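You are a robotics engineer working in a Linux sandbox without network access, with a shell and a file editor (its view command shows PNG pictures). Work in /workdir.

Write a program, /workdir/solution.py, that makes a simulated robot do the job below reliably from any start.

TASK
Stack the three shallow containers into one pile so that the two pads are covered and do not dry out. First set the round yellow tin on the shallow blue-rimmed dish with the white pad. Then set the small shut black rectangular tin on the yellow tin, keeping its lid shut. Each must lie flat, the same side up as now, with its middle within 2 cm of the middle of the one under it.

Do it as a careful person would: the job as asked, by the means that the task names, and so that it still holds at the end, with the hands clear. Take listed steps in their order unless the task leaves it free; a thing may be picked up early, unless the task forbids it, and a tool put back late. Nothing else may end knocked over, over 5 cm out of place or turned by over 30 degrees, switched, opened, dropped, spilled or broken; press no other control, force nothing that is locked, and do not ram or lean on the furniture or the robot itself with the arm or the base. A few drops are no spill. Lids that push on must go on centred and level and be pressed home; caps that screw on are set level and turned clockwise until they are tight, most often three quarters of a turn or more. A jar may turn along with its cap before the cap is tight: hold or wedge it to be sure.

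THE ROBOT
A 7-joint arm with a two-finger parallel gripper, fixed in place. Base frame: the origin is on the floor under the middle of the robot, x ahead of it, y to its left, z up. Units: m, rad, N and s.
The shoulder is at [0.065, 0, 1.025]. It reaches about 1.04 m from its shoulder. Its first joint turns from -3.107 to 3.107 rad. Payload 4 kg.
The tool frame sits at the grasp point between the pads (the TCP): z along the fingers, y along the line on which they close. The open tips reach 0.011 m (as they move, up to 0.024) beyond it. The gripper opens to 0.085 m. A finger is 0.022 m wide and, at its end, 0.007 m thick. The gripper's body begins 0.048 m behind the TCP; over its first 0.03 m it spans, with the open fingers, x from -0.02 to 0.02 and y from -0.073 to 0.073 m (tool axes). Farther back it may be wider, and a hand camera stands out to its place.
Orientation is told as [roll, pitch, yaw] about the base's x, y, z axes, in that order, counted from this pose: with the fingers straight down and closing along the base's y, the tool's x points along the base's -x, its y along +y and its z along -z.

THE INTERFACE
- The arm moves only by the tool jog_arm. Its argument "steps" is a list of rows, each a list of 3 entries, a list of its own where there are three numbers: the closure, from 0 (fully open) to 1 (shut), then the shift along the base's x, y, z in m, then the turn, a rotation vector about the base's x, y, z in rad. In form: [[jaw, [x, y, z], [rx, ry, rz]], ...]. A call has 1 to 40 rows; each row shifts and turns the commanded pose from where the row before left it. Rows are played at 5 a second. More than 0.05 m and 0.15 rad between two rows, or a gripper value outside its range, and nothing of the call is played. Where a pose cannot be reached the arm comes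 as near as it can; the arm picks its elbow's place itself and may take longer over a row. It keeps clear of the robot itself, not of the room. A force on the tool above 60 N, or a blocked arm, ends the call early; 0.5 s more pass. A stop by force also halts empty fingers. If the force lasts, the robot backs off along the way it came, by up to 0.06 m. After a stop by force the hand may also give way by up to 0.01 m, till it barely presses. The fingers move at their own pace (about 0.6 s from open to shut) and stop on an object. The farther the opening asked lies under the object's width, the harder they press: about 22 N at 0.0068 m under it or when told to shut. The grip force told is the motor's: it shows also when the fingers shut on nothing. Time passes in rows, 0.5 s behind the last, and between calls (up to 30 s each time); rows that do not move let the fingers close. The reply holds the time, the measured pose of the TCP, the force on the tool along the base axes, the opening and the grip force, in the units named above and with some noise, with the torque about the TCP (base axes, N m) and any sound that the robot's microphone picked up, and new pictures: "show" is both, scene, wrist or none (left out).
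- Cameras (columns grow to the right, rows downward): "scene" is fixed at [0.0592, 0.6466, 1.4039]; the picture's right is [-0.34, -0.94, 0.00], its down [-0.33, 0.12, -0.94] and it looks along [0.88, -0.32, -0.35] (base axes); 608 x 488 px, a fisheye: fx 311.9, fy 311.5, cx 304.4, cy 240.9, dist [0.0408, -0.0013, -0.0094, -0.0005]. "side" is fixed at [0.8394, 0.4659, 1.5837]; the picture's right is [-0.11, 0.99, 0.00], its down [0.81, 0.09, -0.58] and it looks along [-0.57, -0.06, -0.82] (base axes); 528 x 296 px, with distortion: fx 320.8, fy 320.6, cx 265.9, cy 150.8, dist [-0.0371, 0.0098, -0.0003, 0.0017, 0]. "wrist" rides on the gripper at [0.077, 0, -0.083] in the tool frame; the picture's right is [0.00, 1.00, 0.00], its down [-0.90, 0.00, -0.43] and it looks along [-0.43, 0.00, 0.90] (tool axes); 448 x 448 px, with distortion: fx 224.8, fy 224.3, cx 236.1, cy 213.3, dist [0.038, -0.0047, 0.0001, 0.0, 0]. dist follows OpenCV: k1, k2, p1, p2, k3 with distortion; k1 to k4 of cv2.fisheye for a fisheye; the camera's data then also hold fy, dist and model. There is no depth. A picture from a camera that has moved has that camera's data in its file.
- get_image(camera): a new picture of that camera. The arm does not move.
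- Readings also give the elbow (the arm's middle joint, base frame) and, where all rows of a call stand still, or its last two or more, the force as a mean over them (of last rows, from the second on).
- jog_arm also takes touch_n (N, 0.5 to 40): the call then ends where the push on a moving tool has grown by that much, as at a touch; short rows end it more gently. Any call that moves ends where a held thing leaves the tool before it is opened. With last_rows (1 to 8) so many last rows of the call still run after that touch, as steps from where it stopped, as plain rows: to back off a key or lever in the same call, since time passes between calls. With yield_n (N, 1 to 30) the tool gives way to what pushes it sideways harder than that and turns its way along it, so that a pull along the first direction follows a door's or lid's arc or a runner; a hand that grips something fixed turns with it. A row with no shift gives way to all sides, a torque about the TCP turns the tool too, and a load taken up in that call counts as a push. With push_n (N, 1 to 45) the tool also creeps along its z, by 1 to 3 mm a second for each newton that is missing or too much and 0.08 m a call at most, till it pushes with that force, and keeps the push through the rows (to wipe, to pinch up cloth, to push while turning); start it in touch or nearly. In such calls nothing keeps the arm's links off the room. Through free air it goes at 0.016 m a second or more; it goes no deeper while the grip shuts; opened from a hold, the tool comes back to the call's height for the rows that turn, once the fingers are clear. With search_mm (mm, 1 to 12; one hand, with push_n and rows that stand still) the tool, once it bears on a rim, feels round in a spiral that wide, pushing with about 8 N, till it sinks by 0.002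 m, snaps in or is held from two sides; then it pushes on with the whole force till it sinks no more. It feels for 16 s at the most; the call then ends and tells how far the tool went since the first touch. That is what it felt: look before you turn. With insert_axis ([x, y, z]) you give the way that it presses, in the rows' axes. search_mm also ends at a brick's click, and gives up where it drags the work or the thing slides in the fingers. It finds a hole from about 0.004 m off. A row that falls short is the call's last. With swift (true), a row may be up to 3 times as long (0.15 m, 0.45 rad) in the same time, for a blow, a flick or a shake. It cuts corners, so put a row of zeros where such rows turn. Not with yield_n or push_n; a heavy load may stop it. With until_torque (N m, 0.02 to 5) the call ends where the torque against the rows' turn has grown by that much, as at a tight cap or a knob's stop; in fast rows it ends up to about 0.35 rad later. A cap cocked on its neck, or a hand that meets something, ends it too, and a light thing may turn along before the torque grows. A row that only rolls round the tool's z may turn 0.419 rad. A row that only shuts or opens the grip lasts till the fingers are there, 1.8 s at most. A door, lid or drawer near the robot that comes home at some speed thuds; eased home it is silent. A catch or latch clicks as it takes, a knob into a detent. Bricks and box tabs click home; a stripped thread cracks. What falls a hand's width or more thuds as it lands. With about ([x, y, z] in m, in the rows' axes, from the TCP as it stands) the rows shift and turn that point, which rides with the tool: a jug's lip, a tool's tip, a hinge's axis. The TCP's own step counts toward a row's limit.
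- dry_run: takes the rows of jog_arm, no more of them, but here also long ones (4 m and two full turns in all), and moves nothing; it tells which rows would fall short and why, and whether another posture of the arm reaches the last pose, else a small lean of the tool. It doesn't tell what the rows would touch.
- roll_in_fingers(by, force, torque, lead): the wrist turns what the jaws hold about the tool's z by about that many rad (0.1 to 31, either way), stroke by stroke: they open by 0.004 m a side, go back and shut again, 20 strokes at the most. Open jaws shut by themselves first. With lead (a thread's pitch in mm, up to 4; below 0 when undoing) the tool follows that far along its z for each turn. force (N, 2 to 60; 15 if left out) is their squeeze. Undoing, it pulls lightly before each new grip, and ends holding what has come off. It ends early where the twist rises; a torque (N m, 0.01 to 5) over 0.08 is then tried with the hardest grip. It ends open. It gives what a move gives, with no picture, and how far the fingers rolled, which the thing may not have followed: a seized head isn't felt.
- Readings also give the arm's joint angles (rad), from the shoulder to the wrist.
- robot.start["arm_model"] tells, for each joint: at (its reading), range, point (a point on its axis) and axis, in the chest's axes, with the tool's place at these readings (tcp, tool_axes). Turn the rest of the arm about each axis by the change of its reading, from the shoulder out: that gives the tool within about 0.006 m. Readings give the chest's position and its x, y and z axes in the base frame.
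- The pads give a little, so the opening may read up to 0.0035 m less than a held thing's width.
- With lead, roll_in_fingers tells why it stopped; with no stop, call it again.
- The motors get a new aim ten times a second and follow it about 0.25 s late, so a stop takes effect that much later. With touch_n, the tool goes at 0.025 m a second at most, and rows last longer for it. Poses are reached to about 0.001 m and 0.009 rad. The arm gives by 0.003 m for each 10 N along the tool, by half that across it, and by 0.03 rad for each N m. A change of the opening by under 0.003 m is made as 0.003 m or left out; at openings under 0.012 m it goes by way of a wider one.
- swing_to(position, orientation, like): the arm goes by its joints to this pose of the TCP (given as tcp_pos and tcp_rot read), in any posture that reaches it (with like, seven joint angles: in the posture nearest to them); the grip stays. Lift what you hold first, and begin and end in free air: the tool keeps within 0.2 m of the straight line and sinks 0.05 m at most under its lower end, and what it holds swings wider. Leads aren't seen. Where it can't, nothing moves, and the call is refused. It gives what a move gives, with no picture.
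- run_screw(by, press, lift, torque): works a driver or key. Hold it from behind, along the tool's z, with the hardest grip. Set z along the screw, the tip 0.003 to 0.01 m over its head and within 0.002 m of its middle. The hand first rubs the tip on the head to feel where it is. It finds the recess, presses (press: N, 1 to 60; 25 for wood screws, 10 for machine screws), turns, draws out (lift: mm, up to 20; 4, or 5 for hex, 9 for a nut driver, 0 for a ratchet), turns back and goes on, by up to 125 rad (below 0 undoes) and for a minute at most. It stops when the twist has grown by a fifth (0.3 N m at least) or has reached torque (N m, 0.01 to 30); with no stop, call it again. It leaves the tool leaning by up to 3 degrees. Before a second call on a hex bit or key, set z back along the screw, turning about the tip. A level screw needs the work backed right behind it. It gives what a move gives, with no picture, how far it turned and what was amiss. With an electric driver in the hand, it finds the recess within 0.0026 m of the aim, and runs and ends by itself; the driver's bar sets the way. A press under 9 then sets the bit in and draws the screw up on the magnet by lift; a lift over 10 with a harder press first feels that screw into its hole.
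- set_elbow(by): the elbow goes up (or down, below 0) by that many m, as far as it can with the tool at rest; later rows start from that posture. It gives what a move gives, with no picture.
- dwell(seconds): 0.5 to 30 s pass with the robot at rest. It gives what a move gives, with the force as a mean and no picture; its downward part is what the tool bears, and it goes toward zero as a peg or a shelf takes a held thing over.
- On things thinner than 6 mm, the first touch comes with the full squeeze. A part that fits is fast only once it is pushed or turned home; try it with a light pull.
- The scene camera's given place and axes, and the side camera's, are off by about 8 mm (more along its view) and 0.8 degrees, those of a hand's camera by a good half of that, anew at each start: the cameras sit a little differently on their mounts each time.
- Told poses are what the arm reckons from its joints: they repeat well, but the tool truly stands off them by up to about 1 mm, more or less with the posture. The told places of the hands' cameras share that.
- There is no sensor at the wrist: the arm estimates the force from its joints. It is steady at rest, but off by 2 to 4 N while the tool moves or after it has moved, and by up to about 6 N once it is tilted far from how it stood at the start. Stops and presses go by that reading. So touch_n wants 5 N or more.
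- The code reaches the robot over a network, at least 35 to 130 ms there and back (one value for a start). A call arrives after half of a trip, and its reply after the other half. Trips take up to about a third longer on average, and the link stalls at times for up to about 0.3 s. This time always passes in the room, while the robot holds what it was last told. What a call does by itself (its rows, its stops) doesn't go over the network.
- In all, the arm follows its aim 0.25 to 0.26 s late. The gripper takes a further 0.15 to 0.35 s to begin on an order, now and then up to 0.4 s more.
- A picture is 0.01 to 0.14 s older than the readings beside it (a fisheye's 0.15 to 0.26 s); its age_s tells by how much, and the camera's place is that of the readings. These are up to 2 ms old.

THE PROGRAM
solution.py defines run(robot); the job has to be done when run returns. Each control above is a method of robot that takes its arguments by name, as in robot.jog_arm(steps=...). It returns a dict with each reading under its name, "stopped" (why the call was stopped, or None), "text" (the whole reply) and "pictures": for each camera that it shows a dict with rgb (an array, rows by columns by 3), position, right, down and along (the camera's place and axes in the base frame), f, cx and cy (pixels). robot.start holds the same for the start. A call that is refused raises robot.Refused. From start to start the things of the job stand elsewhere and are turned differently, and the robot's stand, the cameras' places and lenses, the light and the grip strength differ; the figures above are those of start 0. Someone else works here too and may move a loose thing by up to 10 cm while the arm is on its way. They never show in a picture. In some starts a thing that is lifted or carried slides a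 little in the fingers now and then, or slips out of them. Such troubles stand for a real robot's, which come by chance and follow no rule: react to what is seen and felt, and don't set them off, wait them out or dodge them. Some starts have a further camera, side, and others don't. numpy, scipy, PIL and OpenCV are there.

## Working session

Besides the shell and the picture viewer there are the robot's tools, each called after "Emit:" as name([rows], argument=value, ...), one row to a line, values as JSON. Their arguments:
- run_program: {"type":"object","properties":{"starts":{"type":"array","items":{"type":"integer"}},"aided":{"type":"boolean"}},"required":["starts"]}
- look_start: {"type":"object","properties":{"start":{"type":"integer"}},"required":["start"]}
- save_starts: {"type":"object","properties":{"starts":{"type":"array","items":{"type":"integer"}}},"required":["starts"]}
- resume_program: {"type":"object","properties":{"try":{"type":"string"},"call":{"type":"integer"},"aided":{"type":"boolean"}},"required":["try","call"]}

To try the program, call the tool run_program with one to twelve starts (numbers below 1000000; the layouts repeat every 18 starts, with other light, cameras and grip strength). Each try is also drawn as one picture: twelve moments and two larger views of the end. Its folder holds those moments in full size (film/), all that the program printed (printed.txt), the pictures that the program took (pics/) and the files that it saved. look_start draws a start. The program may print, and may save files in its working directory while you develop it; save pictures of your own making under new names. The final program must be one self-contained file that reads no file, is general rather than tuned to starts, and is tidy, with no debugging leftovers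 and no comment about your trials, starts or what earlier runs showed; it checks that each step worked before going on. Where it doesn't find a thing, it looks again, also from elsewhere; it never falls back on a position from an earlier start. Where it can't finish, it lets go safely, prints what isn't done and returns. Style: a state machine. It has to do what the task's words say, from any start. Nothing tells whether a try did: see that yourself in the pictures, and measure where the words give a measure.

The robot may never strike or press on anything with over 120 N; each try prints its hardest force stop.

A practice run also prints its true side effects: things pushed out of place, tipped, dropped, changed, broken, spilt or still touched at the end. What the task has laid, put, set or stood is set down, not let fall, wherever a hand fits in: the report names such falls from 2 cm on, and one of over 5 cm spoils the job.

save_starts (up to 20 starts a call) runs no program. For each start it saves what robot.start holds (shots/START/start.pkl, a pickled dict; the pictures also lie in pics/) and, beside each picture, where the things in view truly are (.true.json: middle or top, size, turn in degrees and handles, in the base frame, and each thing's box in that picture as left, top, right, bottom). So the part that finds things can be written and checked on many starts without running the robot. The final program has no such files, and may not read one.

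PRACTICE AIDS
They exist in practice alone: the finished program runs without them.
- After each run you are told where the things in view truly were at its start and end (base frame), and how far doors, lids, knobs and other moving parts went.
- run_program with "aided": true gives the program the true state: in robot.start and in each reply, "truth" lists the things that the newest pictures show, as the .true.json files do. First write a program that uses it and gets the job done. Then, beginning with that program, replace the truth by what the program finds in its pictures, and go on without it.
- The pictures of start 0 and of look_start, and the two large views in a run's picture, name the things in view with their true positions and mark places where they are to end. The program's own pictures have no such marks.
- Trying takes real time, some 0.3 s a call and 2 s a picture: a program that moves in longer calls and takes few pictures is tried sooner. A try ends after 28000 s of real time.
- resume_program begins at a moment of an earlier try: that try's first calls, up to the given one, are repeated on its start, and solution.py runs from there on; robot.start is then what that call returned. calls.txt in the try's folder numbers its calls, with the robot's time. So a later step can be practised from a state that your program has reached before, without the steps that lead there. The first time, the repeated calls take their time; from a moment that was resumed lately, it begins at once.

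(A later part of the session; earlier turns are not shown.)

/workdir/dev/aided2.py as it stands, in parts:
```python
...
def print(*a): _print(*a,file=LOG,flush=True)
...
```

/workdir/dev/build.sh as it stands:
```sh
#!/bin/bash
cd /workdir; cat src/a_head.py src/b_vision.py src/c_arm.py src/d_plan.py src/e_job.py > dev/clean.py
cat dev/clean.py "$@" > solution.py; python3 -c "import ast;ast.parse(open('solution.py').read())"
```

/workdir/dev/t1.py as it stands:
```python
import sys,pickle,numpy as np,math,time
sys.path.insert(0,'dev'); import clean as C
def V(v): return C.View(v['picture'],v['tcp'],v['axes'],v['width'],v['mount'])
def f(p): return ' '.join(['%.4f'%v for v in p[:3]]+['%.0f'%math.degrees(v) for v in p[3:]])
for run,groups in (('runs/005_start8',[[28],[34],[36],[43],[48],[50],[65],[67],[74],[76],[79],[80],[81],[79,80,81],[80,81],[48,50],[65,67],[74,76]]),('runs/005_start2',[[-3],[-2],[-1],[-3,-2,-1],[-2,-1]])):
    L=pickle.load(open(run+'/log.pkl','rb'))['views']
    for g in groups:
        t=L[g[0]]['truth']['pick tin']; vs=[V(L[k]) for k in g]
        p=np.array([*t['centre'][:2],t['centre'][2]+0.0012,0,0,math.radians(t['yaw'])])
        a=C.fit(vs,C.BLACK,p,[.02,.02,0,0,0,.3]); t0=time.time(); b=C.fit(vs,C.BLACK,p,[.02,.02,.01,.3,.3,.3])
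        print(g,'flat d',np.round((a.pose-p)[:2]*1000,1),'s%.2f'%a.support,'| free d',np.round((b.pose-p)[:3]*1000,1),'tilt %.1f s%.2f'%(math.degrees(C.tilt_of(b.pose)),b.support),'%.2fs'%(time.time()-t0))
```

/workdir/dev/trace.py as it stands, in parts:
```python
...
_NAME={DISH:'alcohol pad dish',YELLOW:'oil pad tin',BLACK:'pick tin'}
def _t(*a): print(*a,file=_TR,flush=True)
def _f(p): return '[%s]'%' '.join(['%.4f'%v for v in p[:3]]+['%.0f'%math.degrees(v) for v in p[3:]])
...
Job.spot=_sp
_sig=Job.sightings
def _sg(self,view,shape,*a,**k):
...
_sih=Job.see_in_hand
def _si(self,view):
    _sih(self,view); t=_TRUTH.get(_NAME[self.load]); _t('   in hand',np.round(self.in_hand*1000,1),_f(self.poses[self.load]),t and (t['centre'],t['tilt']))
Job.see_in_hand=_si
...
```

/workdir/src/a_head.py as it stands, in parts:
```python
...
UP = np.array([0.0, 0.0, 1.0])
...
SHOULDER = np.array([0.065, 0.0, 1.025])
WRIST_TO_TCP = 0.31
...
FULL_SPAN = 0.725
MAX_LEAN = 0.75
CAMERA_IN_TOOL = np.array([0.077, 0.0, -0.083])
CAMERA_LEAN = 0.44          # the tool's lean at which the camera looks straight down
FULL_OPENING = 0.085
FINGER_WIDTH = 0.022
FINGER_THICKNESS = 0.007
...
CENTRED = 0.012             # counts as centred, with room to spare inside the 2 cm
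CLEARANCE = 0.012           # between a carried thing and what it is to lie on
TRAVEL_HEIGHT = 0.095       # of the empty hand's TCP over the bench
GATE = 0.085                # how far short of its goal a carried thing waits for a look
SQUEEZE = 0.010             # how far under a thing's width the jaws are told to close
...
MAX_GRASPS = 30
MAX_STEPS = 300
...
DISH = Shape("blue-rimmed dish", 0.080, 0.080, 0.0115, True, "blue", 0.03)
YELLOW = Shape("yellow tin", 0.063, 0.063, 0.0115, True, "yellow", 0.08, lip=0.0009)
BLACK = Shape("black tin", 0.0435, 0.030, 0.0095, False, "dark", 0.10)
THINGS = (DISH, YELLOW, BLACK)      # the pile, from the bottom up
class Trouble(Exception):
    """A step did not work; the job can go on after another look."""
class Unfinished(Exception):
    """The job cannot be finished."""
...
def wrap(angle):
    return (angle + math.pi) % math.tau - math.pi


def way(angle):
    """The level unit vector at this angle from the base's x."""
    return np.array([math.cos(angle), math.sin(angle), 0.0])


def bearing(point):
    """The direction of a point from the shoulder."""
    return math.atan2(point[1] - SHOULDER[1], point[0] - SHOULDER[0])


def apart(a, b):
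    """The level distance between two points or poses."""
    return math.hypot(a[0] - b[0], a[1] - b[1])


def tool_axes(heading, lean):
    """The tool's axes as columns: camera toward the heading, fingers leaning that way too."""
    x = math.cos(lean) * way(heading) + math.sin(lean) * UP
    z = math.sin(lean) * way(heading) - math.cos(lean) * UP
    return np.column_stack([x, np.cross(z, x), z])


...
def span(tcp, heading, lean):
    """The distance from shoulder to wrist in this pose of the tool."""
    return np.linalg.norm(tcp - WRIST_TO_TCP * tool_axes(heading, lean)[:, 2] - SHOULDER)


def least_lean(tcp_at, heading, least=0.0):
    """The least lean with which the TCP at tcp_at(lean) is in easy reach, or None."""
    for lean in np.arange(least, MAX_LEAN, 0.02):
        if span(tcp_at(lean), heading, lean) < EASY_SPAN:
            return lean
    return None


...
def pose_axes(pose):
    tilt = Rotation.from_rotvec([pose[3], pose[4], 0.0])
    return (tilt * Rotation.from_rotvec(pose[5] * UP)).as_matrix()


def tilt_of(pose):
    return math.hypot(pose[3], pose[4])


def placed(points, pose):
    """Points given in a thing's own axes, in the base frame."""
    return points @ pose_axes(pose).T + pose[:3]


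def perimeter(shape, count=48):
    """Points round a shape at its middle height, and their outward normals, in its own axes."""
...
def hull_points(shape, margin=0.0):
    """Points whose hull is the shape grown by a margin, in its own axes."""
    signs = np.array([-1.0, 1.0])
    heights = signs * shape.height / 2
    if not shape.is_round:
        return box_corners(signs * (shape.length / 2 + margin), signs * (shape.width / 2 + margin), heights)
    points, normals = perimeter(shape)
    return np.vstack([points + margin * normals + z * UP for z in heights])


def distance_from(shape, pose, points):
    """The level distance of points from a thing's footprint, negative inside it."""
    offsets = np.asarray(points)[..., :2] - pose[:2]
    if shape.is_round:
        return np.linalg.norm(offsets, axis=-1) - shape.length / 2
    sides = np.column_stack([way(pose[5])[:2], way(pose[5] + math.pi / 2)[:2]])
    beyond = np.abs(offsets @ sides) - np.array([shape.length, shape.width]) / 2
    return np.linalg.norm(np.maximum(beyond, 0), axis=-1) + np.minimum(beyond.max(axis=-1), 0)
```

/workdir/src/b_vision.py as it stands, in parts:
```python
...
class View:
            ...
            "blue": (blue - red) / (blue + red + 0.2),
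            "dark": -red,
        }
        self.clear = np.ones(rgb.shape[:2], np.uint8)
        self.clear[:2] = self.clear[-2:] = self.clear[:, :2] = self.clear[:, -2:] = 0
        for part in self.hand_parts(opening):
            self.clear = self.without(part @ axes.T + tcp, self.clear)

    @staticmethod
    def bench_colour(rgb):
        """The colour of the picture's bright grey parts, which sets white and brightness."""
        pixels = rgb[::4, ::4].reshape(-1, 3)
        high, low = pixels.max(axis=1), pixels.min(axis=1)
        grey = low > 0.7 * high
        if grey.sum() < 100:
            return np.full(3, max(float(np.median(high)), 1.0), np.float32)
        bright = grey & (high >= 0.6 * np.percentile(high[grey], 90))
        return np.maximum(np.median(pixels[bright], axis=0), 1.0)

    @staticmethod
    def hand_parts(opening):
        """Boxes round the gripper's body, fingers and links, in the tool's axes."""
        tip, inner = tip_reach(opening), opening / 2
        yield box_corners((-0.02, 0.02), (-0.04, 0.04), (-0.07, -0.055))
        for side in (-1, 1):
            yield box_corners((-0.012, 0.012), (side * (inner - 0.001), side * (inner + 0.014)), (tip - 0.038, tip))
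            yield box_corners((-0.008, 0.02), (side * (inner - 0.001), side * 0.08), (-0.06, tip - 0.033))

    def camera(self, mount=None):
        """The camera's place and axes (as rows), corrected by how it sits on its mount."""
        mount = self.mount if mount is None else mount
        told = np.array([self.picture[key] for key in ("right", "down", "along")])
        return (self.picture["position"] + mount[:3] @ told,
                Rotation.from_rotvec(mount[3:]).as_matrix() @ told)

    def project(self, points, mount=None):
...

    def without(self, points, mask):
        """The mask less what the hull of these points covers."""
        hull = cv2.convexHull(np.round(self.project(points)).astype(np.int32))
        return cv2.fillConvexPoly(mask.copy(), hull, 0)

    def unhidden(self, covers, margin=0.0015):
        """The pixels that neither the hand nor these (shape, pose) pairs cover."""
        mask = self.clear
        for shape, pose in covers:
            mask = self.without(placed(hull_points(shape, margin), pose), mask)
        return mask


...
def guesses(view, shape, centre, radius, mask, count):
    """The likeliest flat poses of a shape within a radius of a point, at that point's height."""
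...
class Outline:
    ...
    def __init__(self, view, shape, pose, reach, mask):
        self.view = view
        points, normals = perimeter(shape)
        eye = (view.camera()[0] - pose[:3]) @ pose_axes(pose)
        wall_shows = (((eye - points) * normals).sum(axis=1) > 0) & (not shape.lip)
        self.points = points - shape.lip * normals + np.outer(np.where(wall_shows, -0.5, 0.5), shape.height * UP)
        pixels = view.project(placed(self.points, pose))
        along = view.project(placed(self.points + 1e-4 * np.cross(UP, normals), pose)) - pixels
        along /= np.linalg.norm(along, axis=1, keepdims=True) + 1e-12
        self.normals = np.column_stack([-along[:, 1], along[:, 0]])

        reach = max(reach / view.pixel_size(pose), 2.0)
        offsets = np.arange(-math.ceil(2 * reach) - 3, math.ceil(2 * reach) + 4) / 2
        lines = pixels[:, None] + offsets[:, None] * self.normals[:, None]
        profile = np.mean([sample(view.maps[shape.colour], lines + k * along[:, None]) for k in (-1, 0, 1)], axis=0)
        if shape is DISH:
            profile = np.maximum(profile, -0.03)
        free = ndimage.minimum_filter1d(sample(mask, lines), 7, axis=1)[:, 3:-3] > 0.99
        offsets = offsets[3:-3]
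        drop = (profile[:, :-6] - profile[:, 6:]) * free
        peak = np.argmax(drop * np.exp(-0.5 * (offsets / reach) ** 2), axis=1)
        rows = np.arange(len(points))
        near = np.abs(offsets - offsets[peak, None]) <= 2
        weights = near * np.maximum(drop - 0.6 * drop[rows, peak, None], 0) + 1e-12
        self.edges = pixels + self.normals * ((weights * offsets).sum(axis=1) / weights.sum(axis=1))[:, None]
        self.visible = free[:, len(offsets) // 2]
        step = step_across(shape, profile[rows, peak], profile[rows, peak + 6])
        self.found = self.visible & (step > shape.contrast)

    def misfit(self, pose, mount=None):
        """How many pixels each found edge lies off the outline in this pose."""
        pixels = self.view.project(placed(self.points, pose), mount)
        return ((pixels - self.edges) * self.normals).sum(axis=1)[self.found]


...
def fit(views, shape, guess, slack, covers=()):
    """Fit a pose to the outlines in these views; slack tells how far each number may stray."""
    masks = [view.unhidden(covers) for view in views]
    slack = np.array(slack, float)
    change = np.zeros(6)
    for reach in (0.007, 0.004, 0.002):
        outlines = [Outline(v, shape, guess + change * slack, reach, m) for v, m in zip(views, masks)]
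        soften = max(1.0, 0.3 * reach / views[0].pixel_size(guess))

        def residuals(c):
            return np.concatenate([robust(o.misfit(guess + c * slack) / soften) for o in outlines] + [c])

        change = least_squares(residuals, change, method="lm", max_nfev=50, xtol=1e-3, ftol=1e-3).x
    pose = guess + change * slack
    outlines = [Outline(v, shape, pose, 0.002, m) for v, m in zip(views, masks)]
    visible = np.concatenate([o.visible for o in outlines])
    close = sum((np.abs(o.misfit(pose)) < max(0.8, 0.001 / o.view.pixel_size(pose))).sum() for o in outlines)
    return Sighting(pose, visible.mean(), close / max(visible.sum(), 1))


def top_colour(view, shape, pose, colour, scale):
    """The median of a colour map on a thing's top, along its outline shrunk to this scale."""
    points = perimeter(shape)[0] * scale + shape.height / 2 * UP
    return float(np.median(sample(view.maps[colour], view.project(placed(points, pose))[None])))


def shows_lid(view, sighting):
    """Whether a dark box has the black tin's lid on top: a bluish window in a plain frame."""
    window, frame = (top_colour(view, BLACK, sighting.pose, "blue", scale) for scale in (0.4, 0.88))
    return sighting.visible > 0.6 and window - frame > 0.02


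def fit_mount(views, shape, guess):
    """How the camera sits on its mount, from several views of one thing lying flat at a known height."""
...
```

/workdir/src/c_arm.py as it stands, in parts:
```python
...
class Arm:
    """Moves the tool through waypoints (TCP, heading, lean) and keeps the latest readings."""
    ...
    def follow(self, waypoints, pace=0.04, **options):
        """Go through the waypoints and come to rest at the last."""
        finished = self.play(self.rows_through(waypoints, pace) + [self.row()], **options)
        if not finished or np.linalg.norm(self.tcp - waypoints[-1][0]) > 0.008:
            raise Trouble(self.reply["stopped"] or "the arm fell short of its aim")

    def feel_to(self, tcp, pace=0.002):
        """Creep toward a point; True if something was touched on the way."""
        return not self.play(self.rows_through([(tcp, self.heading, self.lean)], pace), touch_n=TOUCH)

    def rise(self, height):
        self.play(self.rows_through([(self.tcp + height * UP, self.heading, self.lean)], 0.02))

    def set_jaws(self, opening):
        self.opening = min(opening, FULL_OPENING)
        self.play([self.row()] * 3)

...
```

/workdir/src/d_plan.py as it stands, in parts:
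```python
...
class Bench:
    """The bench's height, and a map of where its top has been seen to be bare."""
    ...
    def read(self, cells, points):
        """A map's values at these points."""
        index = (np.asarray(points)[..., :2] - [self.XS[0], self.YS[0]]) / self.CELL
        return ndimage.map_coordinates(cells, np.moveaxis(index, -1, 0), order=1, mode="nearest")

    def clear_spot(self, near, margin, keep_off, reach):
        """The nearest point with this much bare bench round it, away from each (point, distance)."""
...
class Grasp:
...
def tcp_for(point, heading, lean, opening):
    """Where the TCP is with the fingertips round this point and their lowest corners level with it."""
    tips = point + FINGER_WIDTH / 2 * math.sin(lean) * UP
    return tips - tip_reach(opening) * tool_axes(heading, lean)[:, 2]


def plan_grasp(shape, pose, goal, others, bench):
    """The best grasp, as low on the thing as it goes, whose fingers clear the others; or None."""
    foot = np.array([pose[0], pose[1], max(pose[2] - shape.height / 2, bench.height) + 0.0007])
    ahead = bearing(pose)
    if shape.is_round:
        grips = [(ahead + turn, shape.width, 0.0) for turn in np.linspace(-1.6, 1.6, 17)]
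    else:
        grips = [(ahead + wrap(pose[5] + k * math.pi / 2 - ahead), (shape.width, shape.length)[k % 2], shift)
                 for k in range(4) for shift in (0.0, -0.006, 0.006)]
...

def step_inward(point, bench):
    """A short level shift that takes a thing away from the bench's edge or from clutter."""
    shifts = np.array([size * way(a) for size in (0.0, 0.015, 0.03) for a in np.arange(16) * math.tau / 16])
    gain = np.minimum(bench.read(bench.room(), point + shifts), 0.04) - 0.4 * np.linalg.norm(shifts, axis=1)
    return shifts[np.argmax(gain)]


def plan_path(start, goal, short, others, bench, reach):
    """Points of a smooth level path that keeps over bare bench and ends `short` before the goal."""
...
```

```bash
cd /workdir && cp -r src src_v1 && python3 - <<'E'
import re
def sub(path, old, new):
    s=open(path).read(); assert s.count(old)==1,(path,old[:50],s.count(old)); open(path,'w').write(s.replace(old,new))

# ---- geometry
sub('src/a_head.py','''def placed(points, pose):''','''def turned(pose, angle):
    """A pose turned about the upright through its middle."""
    tilt = Rotation.from_rotvec(angle * UP).apply([pose[3], pose[4], 0.0])
    return np.array([*pose[:3], *tilt[:2], pose[5] + angle])


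def placed(points, pose):''')
sub('src/a_head.py','''def distance_from(shape, pose, points):''','''def half_height(shape, pose):
    """How far a thing in this pose reaches above and below its middle."""
    return (hull_points(shape) @ pose_axes(pose)[2]).max()


def distance_from(shape, pose, points):''')

# ---- vision
sub('src/b_vision.py','''    def without(self, points, mask):''','''    def slid_to(self, pose, height):
        """A pose moved along the line of sight to another height."""
        eye = self.camera()[0]
        return np.append(eye + (pose[:3] - eye) * (height - eye[2]) / (pose[2] - eye[2]), pose[3:])

    def without(self, points, mask):''')
sub('src/b_vision.py','''        points, normals = perimeter(shape)
        eye = (view.camera()[0] - pose[:3]) @ pose_axes(pose)
        wall_shows = (((eye - points) * normals).sum(axis=1) > 0) & (not shape.lip)
        self.points = points - shape.lip * normals + np.outer(np.where(wall_shows, -0.5, 0.5), shape.height * UP)
        pixels = view.project(placed(self.points, pose))
        along = view.project(placed(self.points + 1e-4 * np.cross(UP, normals), pose)) - pixels
        along /= np.linalg.norm(along, axis=1, keepdims=True) + 1e-12
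        self.normals = np.column_stack([-along[:, 1], along[:, 0]])
''','''        self.points, tangents = self.silhouette(shape, (view.camera()[0] - pose[:3]) @ pose_axes(pose))
        pixels = view.project(placed(self.points, pose))
        along = view.project(placed(self.points + 1e-4 * tangents, pose)) - pixels
        along /= np.linalg.norm(along, axis=1, keepdims=True) + 1e-12
        self.normals = np.column_stack([-along[:, 1], along[:, 0]])
        self.normals *= np.sign((self.normals * (pixels - view.project(pose[:3]))).sum(axis=1, keepdims=True))
''')
sub('src/b_vision.py','''        rows = np.arange(len(points))
''','''        rows = np.arange(len(pixels))
''')
sub('src/b_vision.py','''    def misfit(self, pose, mount=None):''','''    @staticmethod
    def silhouette(shape, eye):
        """Points and tangents of the rims where a face that shows meets one that does not."""
        points, normals = perimeter(shape)
        top, tangents = shape.height / 2 * UP, np.cross(UP, normals)
        if shape.lip:
            return points - shape.lip * normals + top, tangents
        wall_shows = ((eye - points) * normals).sum(axis=1) > 0
        upper, lower = wall_shows != (eye[2] > top[2]), wall_shows != (eye[2] < -top[2])
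        return np.vstack([points[upper] + top, points[lower] - top]), np.vstack([tangents[upper], tangents[lower]])

    def misfit(self, pose, mount=None):''')
sub('src/b_vision.py','''    masks = [view.unhidden(covers) for view in views]
    slack = np.array(slack, float)
''','''    masks = [view.unhidden(covers) for view in views]
    slack = np.array(slack, float) * [1, 1, 1, 1, 1, not shape.is_round]
''')
sub('src/b_vision.py','''def top_colour(view''','''def leanings(view, shape, rough, floor):
    """Ways in which a thing may lean, with an edge on the floor, where it was roughly seen."""
    sides = 8 if shape.is_round else 4
    tilts = [0.25 * way(0.0) * 0] + [size * way(rough[5] + k * math.tau / sides)
                                     for size in ((0.25,) if shape.is_round else (0.3, 0.6, 0.9)) for k in range(sides)]
    for tilt in tilts:
        pose = np.array([*rough[:3], *tilt[:2], rough[5]])
        yield view.slid_to(pose, floor + half_height(shape, pose))


def top_colour(view''')
sub('src/b_vision.py','''    tilts = [0.25 * way(0.0) * 0] + [size * way(rough[5] + k * math.tau / sides)
                                     for size in ((0.25,) if shape.is_round else (0.3, 0.6, 0.9)) for k in range(sides)]
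''','''    sizes = (0.25,) if shape.is_round else (0.3, 0.6, 0.9)
    tilts = [np.zeros(3)] + [size * way(rough[5] + k * math.tau / sides) for size in sizes for k in range(sides)]
''')

# ---- grasp planning
s=open('src/d_plan.py').read()
a=s.index('def plan_grasp'); b=s.index('def step_inward')
s=s[:a]+'''def grips(shape, pose):
    """Yield the (heading, width, shift along the heading, drawback) of each way to take a thing."""
    ahead, axes = bearing(pose), pose_axes(pose)
    if shape.is_round:
        options = [(ahead + turn, shape.width, 0.0) for turn in np.linspace(-1.6, 1.6, 17)]
    else:
        options = [(math.atan2(axis[1], axis[0]) + side * math.pi / 2, width, shift)
                   for axis, width in zip(axes.T, (shape.length, shape.width))
                   for side in (-1, 1) for shift in (0.0, -0.006, 0.006)]
    for heading, width, shift in options:
        turn = wrap(heading - ahead)
        slanted_walls = abs(way(heading + math.pi / 2) @ axes[:, 2])
        on_lid_lip = width < shape.length      # the lid juts out on a long side, where a pad may drag it open
        if abs(turn) < 1.9:
            yield ahead + turn, width, shift, 0.1 * abs(turn) + 60 * abs(shift) + 8 * slanted_walls + 1.2 * on_lid_lip


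def plan_grasp(shape, pose, goal, others, bench):
    """The best grasp, as low on the thing as it goes, whose fingers clear the others; or None."""
    lean_at_goal = least_lean(lambda lean: tcp_for(goal + 0.02 * UP, bearing(goal), lean, 0.04), bearing(goal))
    if lean_at_goal is None:
        raise Unfinished(f"the place for the {shape.name} is out of reach")
    bottom = max(pose[2] - half_height(shape, pose), bench.height)
    room = bench.room()
    best, least = None, math.inf
    for (heading, width, shift, cost), gap in itertools.product(grips(shape, pose), (0.008, 0.004)):
        middle = pose[:3] + shift * way(heading)
        across = width / 2 + np.linspace(0.002, gap + FINGER_THICKNESS + 0.002, 4)
        along = np.linspace(-0.5, 0.5, 5) * FINGER_WIDTH
        fingers = np.array([middle + a * way(heading) + b * way(heading + math.pi / 2)
                            for a in along for b in np.concatenate([across, -across])])
        neighbours = [(distance_from(s, p, fingers).min(), p[2] + half_height(s, p)) for s, p in others]
        floor = max([bottom] + [top for distance, top in neighbours if distance < 0.001])
        free = min([1.0] + [distance for distance, top in neighbours if top > floor + 0.003])
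        middle[2] = floor + 0.0007
        lean = least_lean(lambda lean: tcp_for(middle, heading, lean, width), heading, lean_at_goal)
        if lean is None or floor > pose[2] - 0.002:
            continue
        cost += (2 * lean + 100 * (0.008 - gap) + 40 * max(0.008 - free, 0) + 100 * (floor - bottom)
                 + np.mean(bench.read(room, fingers) < 0))
        if cost < least:
            best = Grasp(tcp_for(middle, heading, lean, width), heading, lean, width, width + 2 * gap)
            least = cost
    return best


'''+s[b:]
open('src/d_plan.py','w').write(s)
E
cat > src/e_job.py <<'E'
# ---------------------------------------------------------------- the job

class State(Enum):
    SURVEY = auto()         # find the three things
    FEEL_BENCH = auto()     # touch a bare spot to learn the bench's height
    CALIBRATE = auto()      # learn how the camera sits on the hand
    ASSESS = auto()         # see how the things lie and choose the next move
    APPROACH = auto()       # bring the open fingers over the thing to be moved
    GRASP = auto()
    LIFT = auto()
    CARRY = auto()          # bring it over the thing that it is to lie on
    PARK = auto()           # or else to a bare spot of the bench
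    SET_DOWN = auto()
    RECOVER = auto()        # get clear after a step has failed
    FEEL_LID = auto()       # touch the pile's top: is all flat and the lid shut?
    VERIFY = auto()         # measure the finished pile
    DONE = auto()


class Job:
    def __init__(self, robot):
        self.robot = robot
        self.arm = Arm(robot)
        self.bench = Bench()
        self.mount = np.zeros(6)
        self.surveyed = self.bench_felt = self.calibrated = False
        self.poses = {}             # where each thing was last seen
        self.doubtful = set()       # things to look at again before their poses are relied on
        self.load = None            # the thing being moved
        self.base = None            # the thing it is to lie on; None for the bench
        self.grasp = None
        self.in_hand = None         # while it is held: its middle in the tool's axes
        self.as_taken = None        # and its pose when the jaws closed
        self.grasps = 0

    def run(self):
        state = State.SURVEY
        try:
            for _ in range(MAX_STEPS):
                try:
                    state = getattr(self, "do_" + state.name.lower())()
                except (Trouble, self.robot.Refused) as trouble:
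                    print(f"{state.name}: {trouble}")
                    state = State.RECOVER
                if state is State.DONE:
                    return
            raise Unfinished("too many steps have failed")
        except Unfinished as reason:
            self.give_up(reason)

    # ---- what is known

    def others(self, shape):
        return [(s, p) for s, p in self.poses.items() if s is not shape]

    def earlier(self, shape):
        """The things that come before this one in the pile, on which it may lie."""
        return [(s, p) for s, p in self.others(shape) if THINGS.index(s) < THINGS.index(shape)]

    def covers(self, shape):
        """The things that come after this one, which may hide part of it."""
        return [(s, p) for s, p in self.others(shape) if THINGS.index(s) > THINGS.index(shape)]

    def top_of(self, shape):
        """The height of a thing's top, or of the bench for None."""
        return self.poses[shape][2] + shape.height / 2 if shape else self.bench.height

    def floor_under(self, shape, pose):
        """The height of whatever is under a thing's middle."""
        tops = [self.top_of(s) for s, p in self.earlier(shape) if distance_from(s, p, pose) < 0]
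        return max(tops, default=self.bench.height)

    def rests_flat(self, shape, pose):
        """Whether a flat pose is on its floor and clear of any higher rim that it could lean on."""
        floor = self.floor_under(shape, pose)
        outline = placed(hull_points(shape) if shape.is_round else perimeter(shape)[0], pose)
        return abs(pose[2] - shape.height / 2 - floor) < 0.003 and all(
            distance_from(s, p, outline).min() > 0.004 for s, p in self.earlier(shape) if self.top_of(s) > floor + 0.003)

    def lies_on(self, shape, base):
        pose = self.poses[shape]
        gap = pose[2] - shape.height / 2 - self.top_of(base)
        return apart(pose, self.poses[base]) < CENTRED and abs(gap) < 0.006

    # ---- looking

    def travel(self, tcp, heading, lean):
        """Take the empty hand to a pose, high over the things between, and picture what it sees."""
        arm = self.arm
        safe = self.bench.height + TRAVEL_HEIGHT
        waypoints = [(np.append(tcp[:2], max(tcp[2], safe)), heading, lean)]
        if arm.tcp[2] < safe - 0.005:
            waypoints.insert(0, (np.append(arm.tcp[:2], safe), arm.heading, arm.lean))
        if tcp[2] < safe:
            waypoints.append((tcp, heading, lean))
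        arm.follow(waypoints, show="wrist")
        return arm.view(self.mount)

    def look_at(self, point, turn=0.0, height=0.2, back=0.08, lean=CAMERA_LEAN):
        """A picture from above a point and a little short of it, as slanted views have less glare."""
        heading = bearing(point) + turn
        eye = point[:3] + height * UP - back * way(heading)

        def tcp_at(lean):
            return eye - tool_axes(heading, lean) @ CAMERA_IN_TOOL

        lean = least_lean(tcp_at, heading, lean) or MAX_LEAN
        self.arm.opening = FULL_OPENING
        return self.travel(tcp_at(lean), heading, lean)

    def overviews(self):
        """Yield (view, middle of the view) from place after place over the bench."""
        rounds = (((75, 45, 15, -15, 100), 0.62, 0.39, 0.17), ((90, 60, 30, 0), 0.70, 0.30, 0.08),
                  ((10, 35, 60, 85), 0.52, 0.27, 0.10))
        for bearings, distance, height, back in rounds:
            for angle in np.radians(bearings):
                point = np.append(SHOULDER[:2], self.bench.height) + distance * way(angle)
                try:
                    view = self.look_at(point, 0.0, height, back)
                except Trouble:
                    continue
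                yield view, point

    def sightings(self, view, shape, centre, radius, z_slack, covers=()):
        """What looks like this shape, lying flat within a radius of a point, the best first."""
        found = [fit([view], shape, guess, [0.02, 0.02, z_slack, 0, 0, 0.3], covers)
                 for guess in guesses(view, shape, centre, radius, view.unhidden(covers), 3)]
        return sorted((s for s in found if s.visible > 0.2), key=lambda s: -s.score)

    def glimpses(self, view, shape, point):
        """Possible places of a thing in a picture taken from far off."""
        centre = np.append(point[:2], self.bench.height + shape.height / 2)
        return [s for s in self.sightings(view, shape, centre, 0.42, 0.006) if s.score > 0.5 and s.visible > 0.5]

    def note(self, shape, pose):
        self.poses[shape] = pose
        self.doubtful.discard(shape)

    def spot(self, view, shape, radius=0.13):
        """Look for a thing lying flat round its last place; note its pose if it is there."""
        covers = self.covers(shape)
        found = self.sightings(view, shape, self.poses[shape], radius, 0.015, covers)
        if self.calibrated:
            floors = [self.bench.height] + [self.top_of(s) for s, _ in self.earlier(shape)]
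            poses = [view.slid_to(s.pose, floor + shape.height / 2) for s in found for floor in floors]
            found = [fit([view], shape, pose, [0.02, 0.02, 0, 0, 0, 0.3], covers)
                     for pose in poses if self.rests_flat(shape, pose)]
        found = [s for s in found if s.support > 0.7 and s.visible > 0.2 and (shape is not BLACK or shows_lid(view, s))]
        if found:
            self.note(shape, max(found, key=lambda s: s.score).pose)
        return bool(found)

    def measure(self, views, shape):
        """Look for a thing that may be leaning, in several views at once; note its pose if it is there."""
        covers = self.covers(shape)
        poses = [pose for view in views
                 for rough in self.sightings(view, shape, self.poses[shape], 0.08, 0.015, covers)[:1]
                 for pose in leanings(view, shape, rough.pose, self.floor_under(shape, rough.pose))]
        found = [fit(views, shape, pose, [0.02, 0.02, 0.01, 0.3, 0.3, 0.3], covers) for pose in poses]
        found = [s for s in found if s.support > 0.65 and s.visible > 0.3
                 and (shape is not BLACK or any(shows_lid(view, s) for view in views))]
        if found:
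            self.note(shape, max(found, key=lambda s: s.score).pose)
            self.doubtful |= {s for s, _ in self.earlier(shape)}
        return bool(found)

    def confirm(self, view, shape):
        """Whether a thing still lies as it did; if so, its place is refined."""
        pose = self.poses[shape]
        sighting = fit([view], shape, pose, [0.02, 0.02, 0, 0, 0, 0.1], self.covers(shape))
        unmoved = sighting.support > 0.6 and apart(sighting.pose, pose) < 0.006
        if unmoved:
            self.poses[shape] = sighting.pose
        return unmoved

    def inspect(self, shape):
        """Look closely at a thing and its neighbours, from other sides if need be; True if it is there."""
        views = []
        for turn in (0.0, 0.9, -0.9):
            aim = self.poses[shape]
            view = self.look_at(aim, turn)
            views.append(view)
            seen = [s for s in THINGS[::-1] if s in self.poses and apart(self.poses[s], aim) < 0.1
                    and self.spot(view, s, 0.13 if s is shape else 0.03)]
            self.bench.note(view, self.poses.items())
            if shape in seen and apart(self.poses[shape], aim) < 0.06:
                return True
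        return self.calibrated and self.measure(views, shape)

    def locate(self, shape):
        """Find a thing where it was last seen, or else anywhere on the bench."""
        if shape in self.poses and self.inspect(shape):
            return
        self.poses.pop(shape, None)
        for overview, point in self.overviews():
            for glimpse in self.glimpses(overview, shape, point):
                self.poses[shape] = glimpse.pose
                if self.inspect(shape):
                    return
                del self.poses[shape]
            self.bench.note(overview, self.poses.items())
        raise Unfinished(f"the {shape.name} was not found")

    def hover(self, shape, tcp, heading, lean, opening):
        """Bring the hand to a pose over a thing, and make sure that the thing has kept its place."""
        pose = self.poses[shape]
        self.arm.opening = opening
        if not self.confirm(self.travel(tcp, heading, lean), shape):
            self.locate(shape)
            if apart(self.poses[shape], pose) > 0.004:
                raise Trouble(f"the {shape.name} has been moved")
            self.arm.opening = opening
            self.travel(tcp, heading, lean)

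    def feel_height(self, point, span):
        """Lower the shut fingers to within a span under a point; the height of what they touch twice."""
        arm = self.arm
        lowest = tcp_for(point - span * UP, arm.heading, arm.lean, 0.0)
        last = math.inf
        for _ in range(5):
            if not arm.feel_to(lowest):
                break
            height = point[2] - span + arm.tcp[2] - lowest[2]
            if abs(height - last) < 0.0012:
                arm.rise(0.03)
                return (height + last) / 2
            last = height
            arm.rise(0.005)
        raise Trouble("nothing firm was felt under the fingers")

    # ---- holding

    def held_pose(self):
        arm = self.arm
        attitude = turned(self.as_taken, arm.heading - self.grasp.heading)[3:]
        return np.append(arm.tcp + arm.axes @ self.in_hand, attitude)

    def held_point(self):
        return self.held_pose()[:3]

    def reach(self):
        """How far from the shoulder the held thing can be taken at the hand's present lean."""
        wrist = self.arm.tcp - WRIST_TO_TCP * self.arm.axes[:, 2]
        level = math.sqrt(FULL_SPAN ** 2 - (wrist[2] - SHOULDER[2]) ** 2)
        return level + apart(wrist, self.held_point()) - 0.01

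    def take_along(self, points, heading, pace=0.025):
        """Move the held thing's middle through these points, turning it level to a heading; then look."""
        arm, lean = self.arm, self.grasp.lean
        waypoints = []
        for point, facing in zip(points, np.linspace(arm.heading, heading, len(points) + 1)[1:]):
            tcp = point - tool_axes(facing, lean) @ self.in_hand
            for _ in range(20):
                if span(tcp, facing, lean) < FULL_SPAN:
                    break
                facing += 0.2 * (bearing(point) - facing)
                tcp = point - tool_axes(facing, lean) @ self.in_hand
            waypoints.append((tcp, facing, lean))
        arm.follow(waypoints, pace, show="wrist")
        if not arm.holding:
            raise Trouble(f"the {self.load.name} has slipped out")
        view = arm.view(self.mount)
        self.see_in_hand(view)
        return view

    def see_in_hand(self, view):
        """Correct where the held thing sits between the fingers, as it may have slid."""
        sighting = fit([view], self.load, self.held_pose(), [0.004, 0.004, 0.004, 0, 0, 0])
        if sighting.support > 0.8 and sighting.visible > 0.35:
            self.in_hand = (sighting.pose[:3] - self.arm.tcp) @ self.arm.axes
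        self.poses[self.load] = self.held_pose()

    def carry_height(self):
        """Of the held thing's middle: just clear of everything that is to lie under it."""
        pile = sum(s.height for s, _ in self.earlier(self.load))
        return self.bench.height + pile + CLEARANCE + half_height(self.load, self.as_taken)

    def lose_hold(self):
        """Note that the held thing has left the hand and lies about under it."""
        pose = self.held_pose()
        pose[2:5] = self.floor_under(self.load, pose) + self.load.height / 2, 0.0, 0.0
        self.poses[self.load], self.in_hand = pose, None
        self.doubtful |= {self.load} | {s for s, p in self.earlier(self.load) if apart(p, pose) < 0.1}

    def let_go(self):
        self.lose_hold()
        self.arm.set_jaws(self.grasp.opening)
        self.arm.rise(0.04)

    # ---- the states

    def do_survey(self):
        scores = dict.fromkeys(THINGS, 0.0)
        for count, (view, point) in enumerate(self.overviews(), 1):
            for shape in THINGS:
                for glimpse in self.glimpses(view, shape, point):
                    if glimpse.score > scores[shape]:
                        scores[shape], self.poses[shape] = glimpse.score, glimpse.pose
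            self.bench.note(view, self.poses.items())
            if min(scores.values()) > (0.8 if count < 3 else 0.5):
                break
        for shape in (BLACK, DISH, YELLOW):
            self.locate(shape)
        self.bench.height = self.poses[YELLOW][2] - YELLOW.height / 2
        self.surveyed = True
        return State.FEEL_BENCH

    def do_feel_bench(self):
        spot = self.bench.clear_spot(self.poses[YELLOW], 0.04, [(p, 0.1) for p in self.poses.values()], 0.66)
        self.arm.opening = 0.0
        self.travel(tcp_for(spot + 0.025 * UP, bearing(spot), 0.0, 0.0), bearing(spot), 0.0)
        self.bench.height = self.feel_height(spot, 0.025)
        self.bench_felt = True
        return State.CALIBRATE

    def do_calibrate(self):
        self.locate(YELLOW)
        pose = self.poses[YELLOW].copy()
        pose[2] = self.bench.height + YELLOW.height / 2
        views = [self.look_at(pose, 1.0), self.look_at(pose, 0.0, 0.18, -0.07, 0.1), self.look_at(pose, -1.0)]
        mount, agreement = fit_mount(views, YELLOW, pose)
        if agreement < 0.6 or np.abs(mount[:3]).max() > 0.025:
            raise Trouble("the views of the yellow tin do not agree")
        self.mount, self.calibrated = mount, True
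        for shape, pose in self.poses.items():
            pose[2] = self.bench.height + shape.height / 2
        self.doubtful.update(THINGS)
        return State.ASSESS

    def do_assess(self):
        for shape in THINGS[::-1]:
            if shape in self.doubtful:
                self.locate(shape)
        if not self.lies_on(YELLOW, DISH):
            black = self.poses[BLACK]
            on_top = black[2] > self.bench.height + BLACK.height * 0.8 and any(
                distance_from(s, p, black) < BLACK.length / 2 for s, p in self.earlier(BLACK))
            self.load, self.base = (BLACK, None) if on_top else (YELLOW, DISH)
        elif not self.lies_on(BLACK, YELLOW):
            self.load, self.base = BLACK, YELLOW
        else:
            return State.FEEL_LID
        if self.grasps >= MAX_GRASPS:
            raise Unfinished(f"the {self.load.name} could not be held and set down")
        return State.APPROACH

    def plan_grasp(self):
        shape = self.load
        goal = self.poses[self.base or shape][:3]
        grasp = plan_grasp(shape, self.poses[shape], goal, self.others(shape), self.bench)
        if grasp is None:
            raise Unfinished(f"there is no room for the fingers round the {shape.name}")
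        return grasp

    def do_approach(self):
        grasp = self.plan_grasp()
        height = max(grasp.tcp[2], self.bench.height + 0.022) + 0.032
        self.hover(self.load, np.append(grasp.tcp[:2], height), grasp.heading, grasp.lean, grasp.opening)
        self.grasp = self.plan_grasp()
        return State.GRASP

    def do_grasp(self):
        arm, grasp, shape = self.arm, self.grasp, self.load
        self.grasps += 1
        self.doubtful.add(shape)
        arm.opening = grasp.opening
        arm.follow([(np.append(grasp.tcp[:2], arm.tcp[2]), grasp.heading, grasp.lean)])
        arm.feel_to(grasp.tcp, 0.004)
        if arm.tcp[2] > grasp.tcp[2] + 0.003 or abs(arm.width - grasp.opening) > 0.003:
            raise Trouble(f"a finger has met something beside the {shape.name}")
        arm.set_jaws(grasp.width - SQUEEZE)
        if not arm.holding or abs(arm.width - grasp.width) > 0.006:
            raise Trouble(f"the jaws did not close on the {shape.name}")
        self.as_taken = self.poses[shape]
        self.in_hand = (self.as_taken[:3] - arm.tcp) @ arm.axes * [1, 0, 1]
        return State.LIFT

    def do_lift(self):
        start = self.held_point()
        crowded = any(distance_from(s, p, start) < 0.05 for s, p in self.others(self.load))
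        shift = np.zeros(3) if crowded else step_inward(start, self.bench)
        end = np.append((start + shift)[:2], max(self.carry_height(), start[2] + 0.006))
        points = [start + 0.003 * UP, start + 0.7 * shift + 0.006 * UP, end]
        self.take_along(points, self.arm.heading, 0.012)
        return State.CARRY if self.base else State.PARK

    def do_carry(self):
        base = self.base
        for _ in range(8):
            goal = np.append(self.poses[base][:2], self.carry_height())
            here = np.append(self.held_point()[:2], goal[2])
            if apart(here, goal) > GATE + 0.025:
                others = [(s, p) for s, p in self.others(self.load) if apart(p, goal) > 0.03]
                path = plan_path(here, goal, GATE, others, self.bench, self.reach())
                arrival = math.atan2(goal[1] - path[-1, 1], goal[0] - path[-1, 0])
                view = self.take_along(path, bearing(goal) + np.clip(wrap(arrival - bearing(goal)), -0.9, 0.9))
            elif apart(goal, SHOULDER) > self.reach():
                break
            else:
                view = self.take_along([goal], self.arm.heading)
            if not self.spot_pile(view) and not self.look_round():
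                break
            if apart(self.held_point(), self.poses[base]) < 0.003:
                return State.SET_DOWN
        print(f"CARRY: the {base.name} has to be looked at with a free hand")
        self.doubtful.add(base)
        return State.PARK

    def spot_pile(self, view):
        """Whether the pile that the held thing is to go on is seen, and in order."""
        seen = self.spot(view, DISH)
        return seen if self.base is DISH else self.spot(view, YELLOW) and self.lies_on(YELLOW, DISH)

    def look_round(self):
        """Turn the hand on the spot, with what it holds, till the pile is seen."""
        here = self.held_point()
        return any(self.spot_pile(self.take_along([here], bearing(here) + turn)) for turn in (0.0, 1.9, -1.9))

    def do_park(self):
        here = np.append(self.held_point()[:2], self.carry_height())
        others = self.others(self.load)
        keep_off = [(p, 0.19 if s in self.doubtful else 0.11) for s, p in others]
        spot = self.bench.clear_spot(here, 0.055, keep_off, self.reach() - 0.02)
        self.take_along(plan_path(here, spot, 0.0, others, self.bench, self.reach()), bearing(spot))
        self.base = None
        return State.SET_DOWN

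    def do_set_down(self):
        arm, shape = self.arm, self.load
        floor = self.top_of(self.base)
        landing = arm.tcp[2] - (self.held_point()[2] - half_height(shape, self.as_taken) - floor)
        fingers_down = tcp_for(floor * UP, arm.heading, arm.lean, self.grasp.width)[2]
        lowest = np.append(arm.tcp[:2], min(landing, fingers_down) - 0.008)
        for _ in range(3):
            touched = arm.feel_to(lowest)
            if not arm.holding:
                raise Trouble(f"the {shape.name} has slipped out")
            if not touched:
                raise Trouble(f"nothing was felt under the {shape.name}")
            if arm.tcp[2] < landing + 0.004:
                break
        self.let_go()
        return State.ASSESS

    def do_recover(self):
        arm = self.arm
        if self.in_hand is not None:
            if arm.holding:
                self.doubtful |= {self.base} - {None}
                arm.rise(max(self.carry_height() - self.held_point()[2], 0.0))
                return State.PARK
            self.lose_hold()
        elif self.grasp and 0 < arm.opening < self.grasp.width:
            arm.set_jaws(self.grasp.opening)
        if arm.tcp[2] < self.bench.height + 0.06:
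            arm.rise(0.03)
        if not self.surveyed:
            return State.SURVEY
        if not self.bench_felt:
            return State.FEEL_BENCH
        return State.ASSESS if self.calibrated else State.CALIBRATE

    def do_feel_lid(self):
        heading = bearing(self.poses[BLACK])
        top = np.append(self.poses[BLACK][:2], self.bench.height + sum(s.height for s in THINGS))
        lean = least_lean(lambda lean: tcp_for(top + 0.012 * way(heading), heading, lean, 0.0), heading)
        if lean is None:
            return State.VERIFY
        if lean > 0:
            top += FINGER_WIDTH / 2 * way(heading)      # leaning fingers touch with their near edge
        self.hover(YELLOW, tcp_for(top + 0.03 * UP, heading, lean, 0.0), heading, lean, 0.0)
        self.doubtful.update(THINGS)
        if abs(self.feel_height(top, 0.008) - top[2]) > 0.0025:
            raise Trouble("the pile is not as high as it is when flat and shut")
        return State.VERIFY

    def do_verify(self):
        views = [self.look_at(self.poses[YELLOW], turn) for turn in (0.9, -0.9)]
        self.doubtful.update(THINGS)
        for shape in THINGS[::-1]:
            sighting = fit(views, shape, self.poses[shape], [0.02, 0.02, 0.003, 0, 0, 0.3], self.covers(shape))
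            if sighting.support < 0.55:
                raise Trouble(f"the {shape.name} is not seen lying flat in the pile")
            self.poses[shape] = sighting.pose
        offsets = {shape: apart(self.poses[shape], self.poses[base]) for base, shape in zip(THINGS, THINGS[1:])}
        if max(offsets.values()) > CENTRED + 0.004:
            raise Trouble("the pile is not centred")
        print("Done: " + ", ".join(f"{s.name} {offset * 1000:.0f} mm off centre" for s, offset in offsets.items()))
        return State.DONE

    def give_up(self, reason):
        """Set down what is held, lift the hand clear and tell what is left undone."""
        arm = self.arm
        try:
            if self.in_hand is not None:
                if arm.holding:
                    arm.feel_to(arm.tcp - (self.held_point()[2] - self.bench.height) * UP)
                self.let_go()
            arm.rise(max(self.bench.height + TRAVEL_HEIGHT - arm.tcp[2], 0.0))
        except self.robot.Refused as refusal:
            print(f"The hand could not be lifted clear: {refusal}")
        print(f"Stopped: {reason}.")
        for base, shape in zip(THINGS, THINGS[1:]):
            if not (shape in self.poses and base in self.poses and self.lies_on(shape, base)):
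                print(f"Not done: the {shape.name} does not lie on the {base.name}.")


def run(robot):
    Job(robot).run()
E
sed -i 's/def feel_height(self, point, span):/def feel_height(self, point, depth):/; s/to within a span under a point; the height of what they touch twice/to at most this depth under a point; the height that they touch twice/; s/point - span \* UP/point - depth * UP/; s/point\[2\] - span + arm/point[2] - depth + arm/' src/e_job.py
python3 - <<'E'
s=open('/workdir/dev/trace.py').read()
s=s.replace("_sig=Job.sightings","""def _tr(shape):
    t=_TRUTH.get(_NAME[shape]); return ('truth %s tilt %s yaw %s'%(t['centre'],t['tilt'],t['yaw'])) if t else ''
_meas=Job.measure
def _ms(self,views,shape):
    t0=_tm.process_time(); ok=_meas(self,views,shape); _t('   measure',shape.name,ok,_f(self.poses[shape]),'tilt %.0f'%math.degrees(tilt_of(self.poses[shape])),_tr(shape),'cpu %.1f'%(_tm.process_time()-t0)); return ok
Job.measure=_ms
_conf=Job.confirm
def _cf(self,view,shape):
    s=fit([view], shape, self.poses[shape], [0.02, 0.02, 0, 0, 0, 0.1], self.covers(shape))
    ok=_conf(self,view,shape); _t('   confirm',shape.name,ok,'v%.2f s%.2f'%(s.visible,s.support),_f(self.poses[shape]),_tr(shape)); return ok
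Job.confirm=_cf
_fh=Job.feel_height
def _fhh(self,p,d):
    h=_fh(self,p,d); _t('   felt %.4f expected %.4f'%(h,p[2])); return h
Job.feel_height=_fhh
_sig=Job.sightings""")
s=s.replace("_sih(self,view); t=","s=fit([view], self.load, self.held_pose(), [0.004, 0.004, 0.004, 0, 0, 0]); _sih(self,view); t=").replace("_t('   in hand',","_t('   in hand v%.2f s%.2f'%(s.visible,s.support),")
open('/workdir/dev/trace.py','w').write(s)
E
dev/build.sh dev/trace.py && python3 dev/t1.py | tail -5
```

```text
[-3] flat d [-0.3 -1.3] s0.98 | free d [-0.2 -1.5  0.8] tilt 9.0 s1.00 0.01s
[-2] flat d [ 0.  -0.9] s1.00 | free d [ 0.6  0.8 -4.1] tilt 0.8 s1.00 0.01s
[-1] flat d [-0.4 -1.3] s0.83 | free d [-4.9  2.2 18.7] tilt 18.0 s0.52 0.02s
[-3, -2, -1] flat d [-0.3 -1.2] s0.89 | free d [-0.3 -1.1 -0.1] tilt 4.2 s0.93 0.03s
[-2, -1] flat d [-0.2 -1.1] s0.84 | free d [-0.4 -1.   0.5] tilt 4.6 s0.84 0.02s
```

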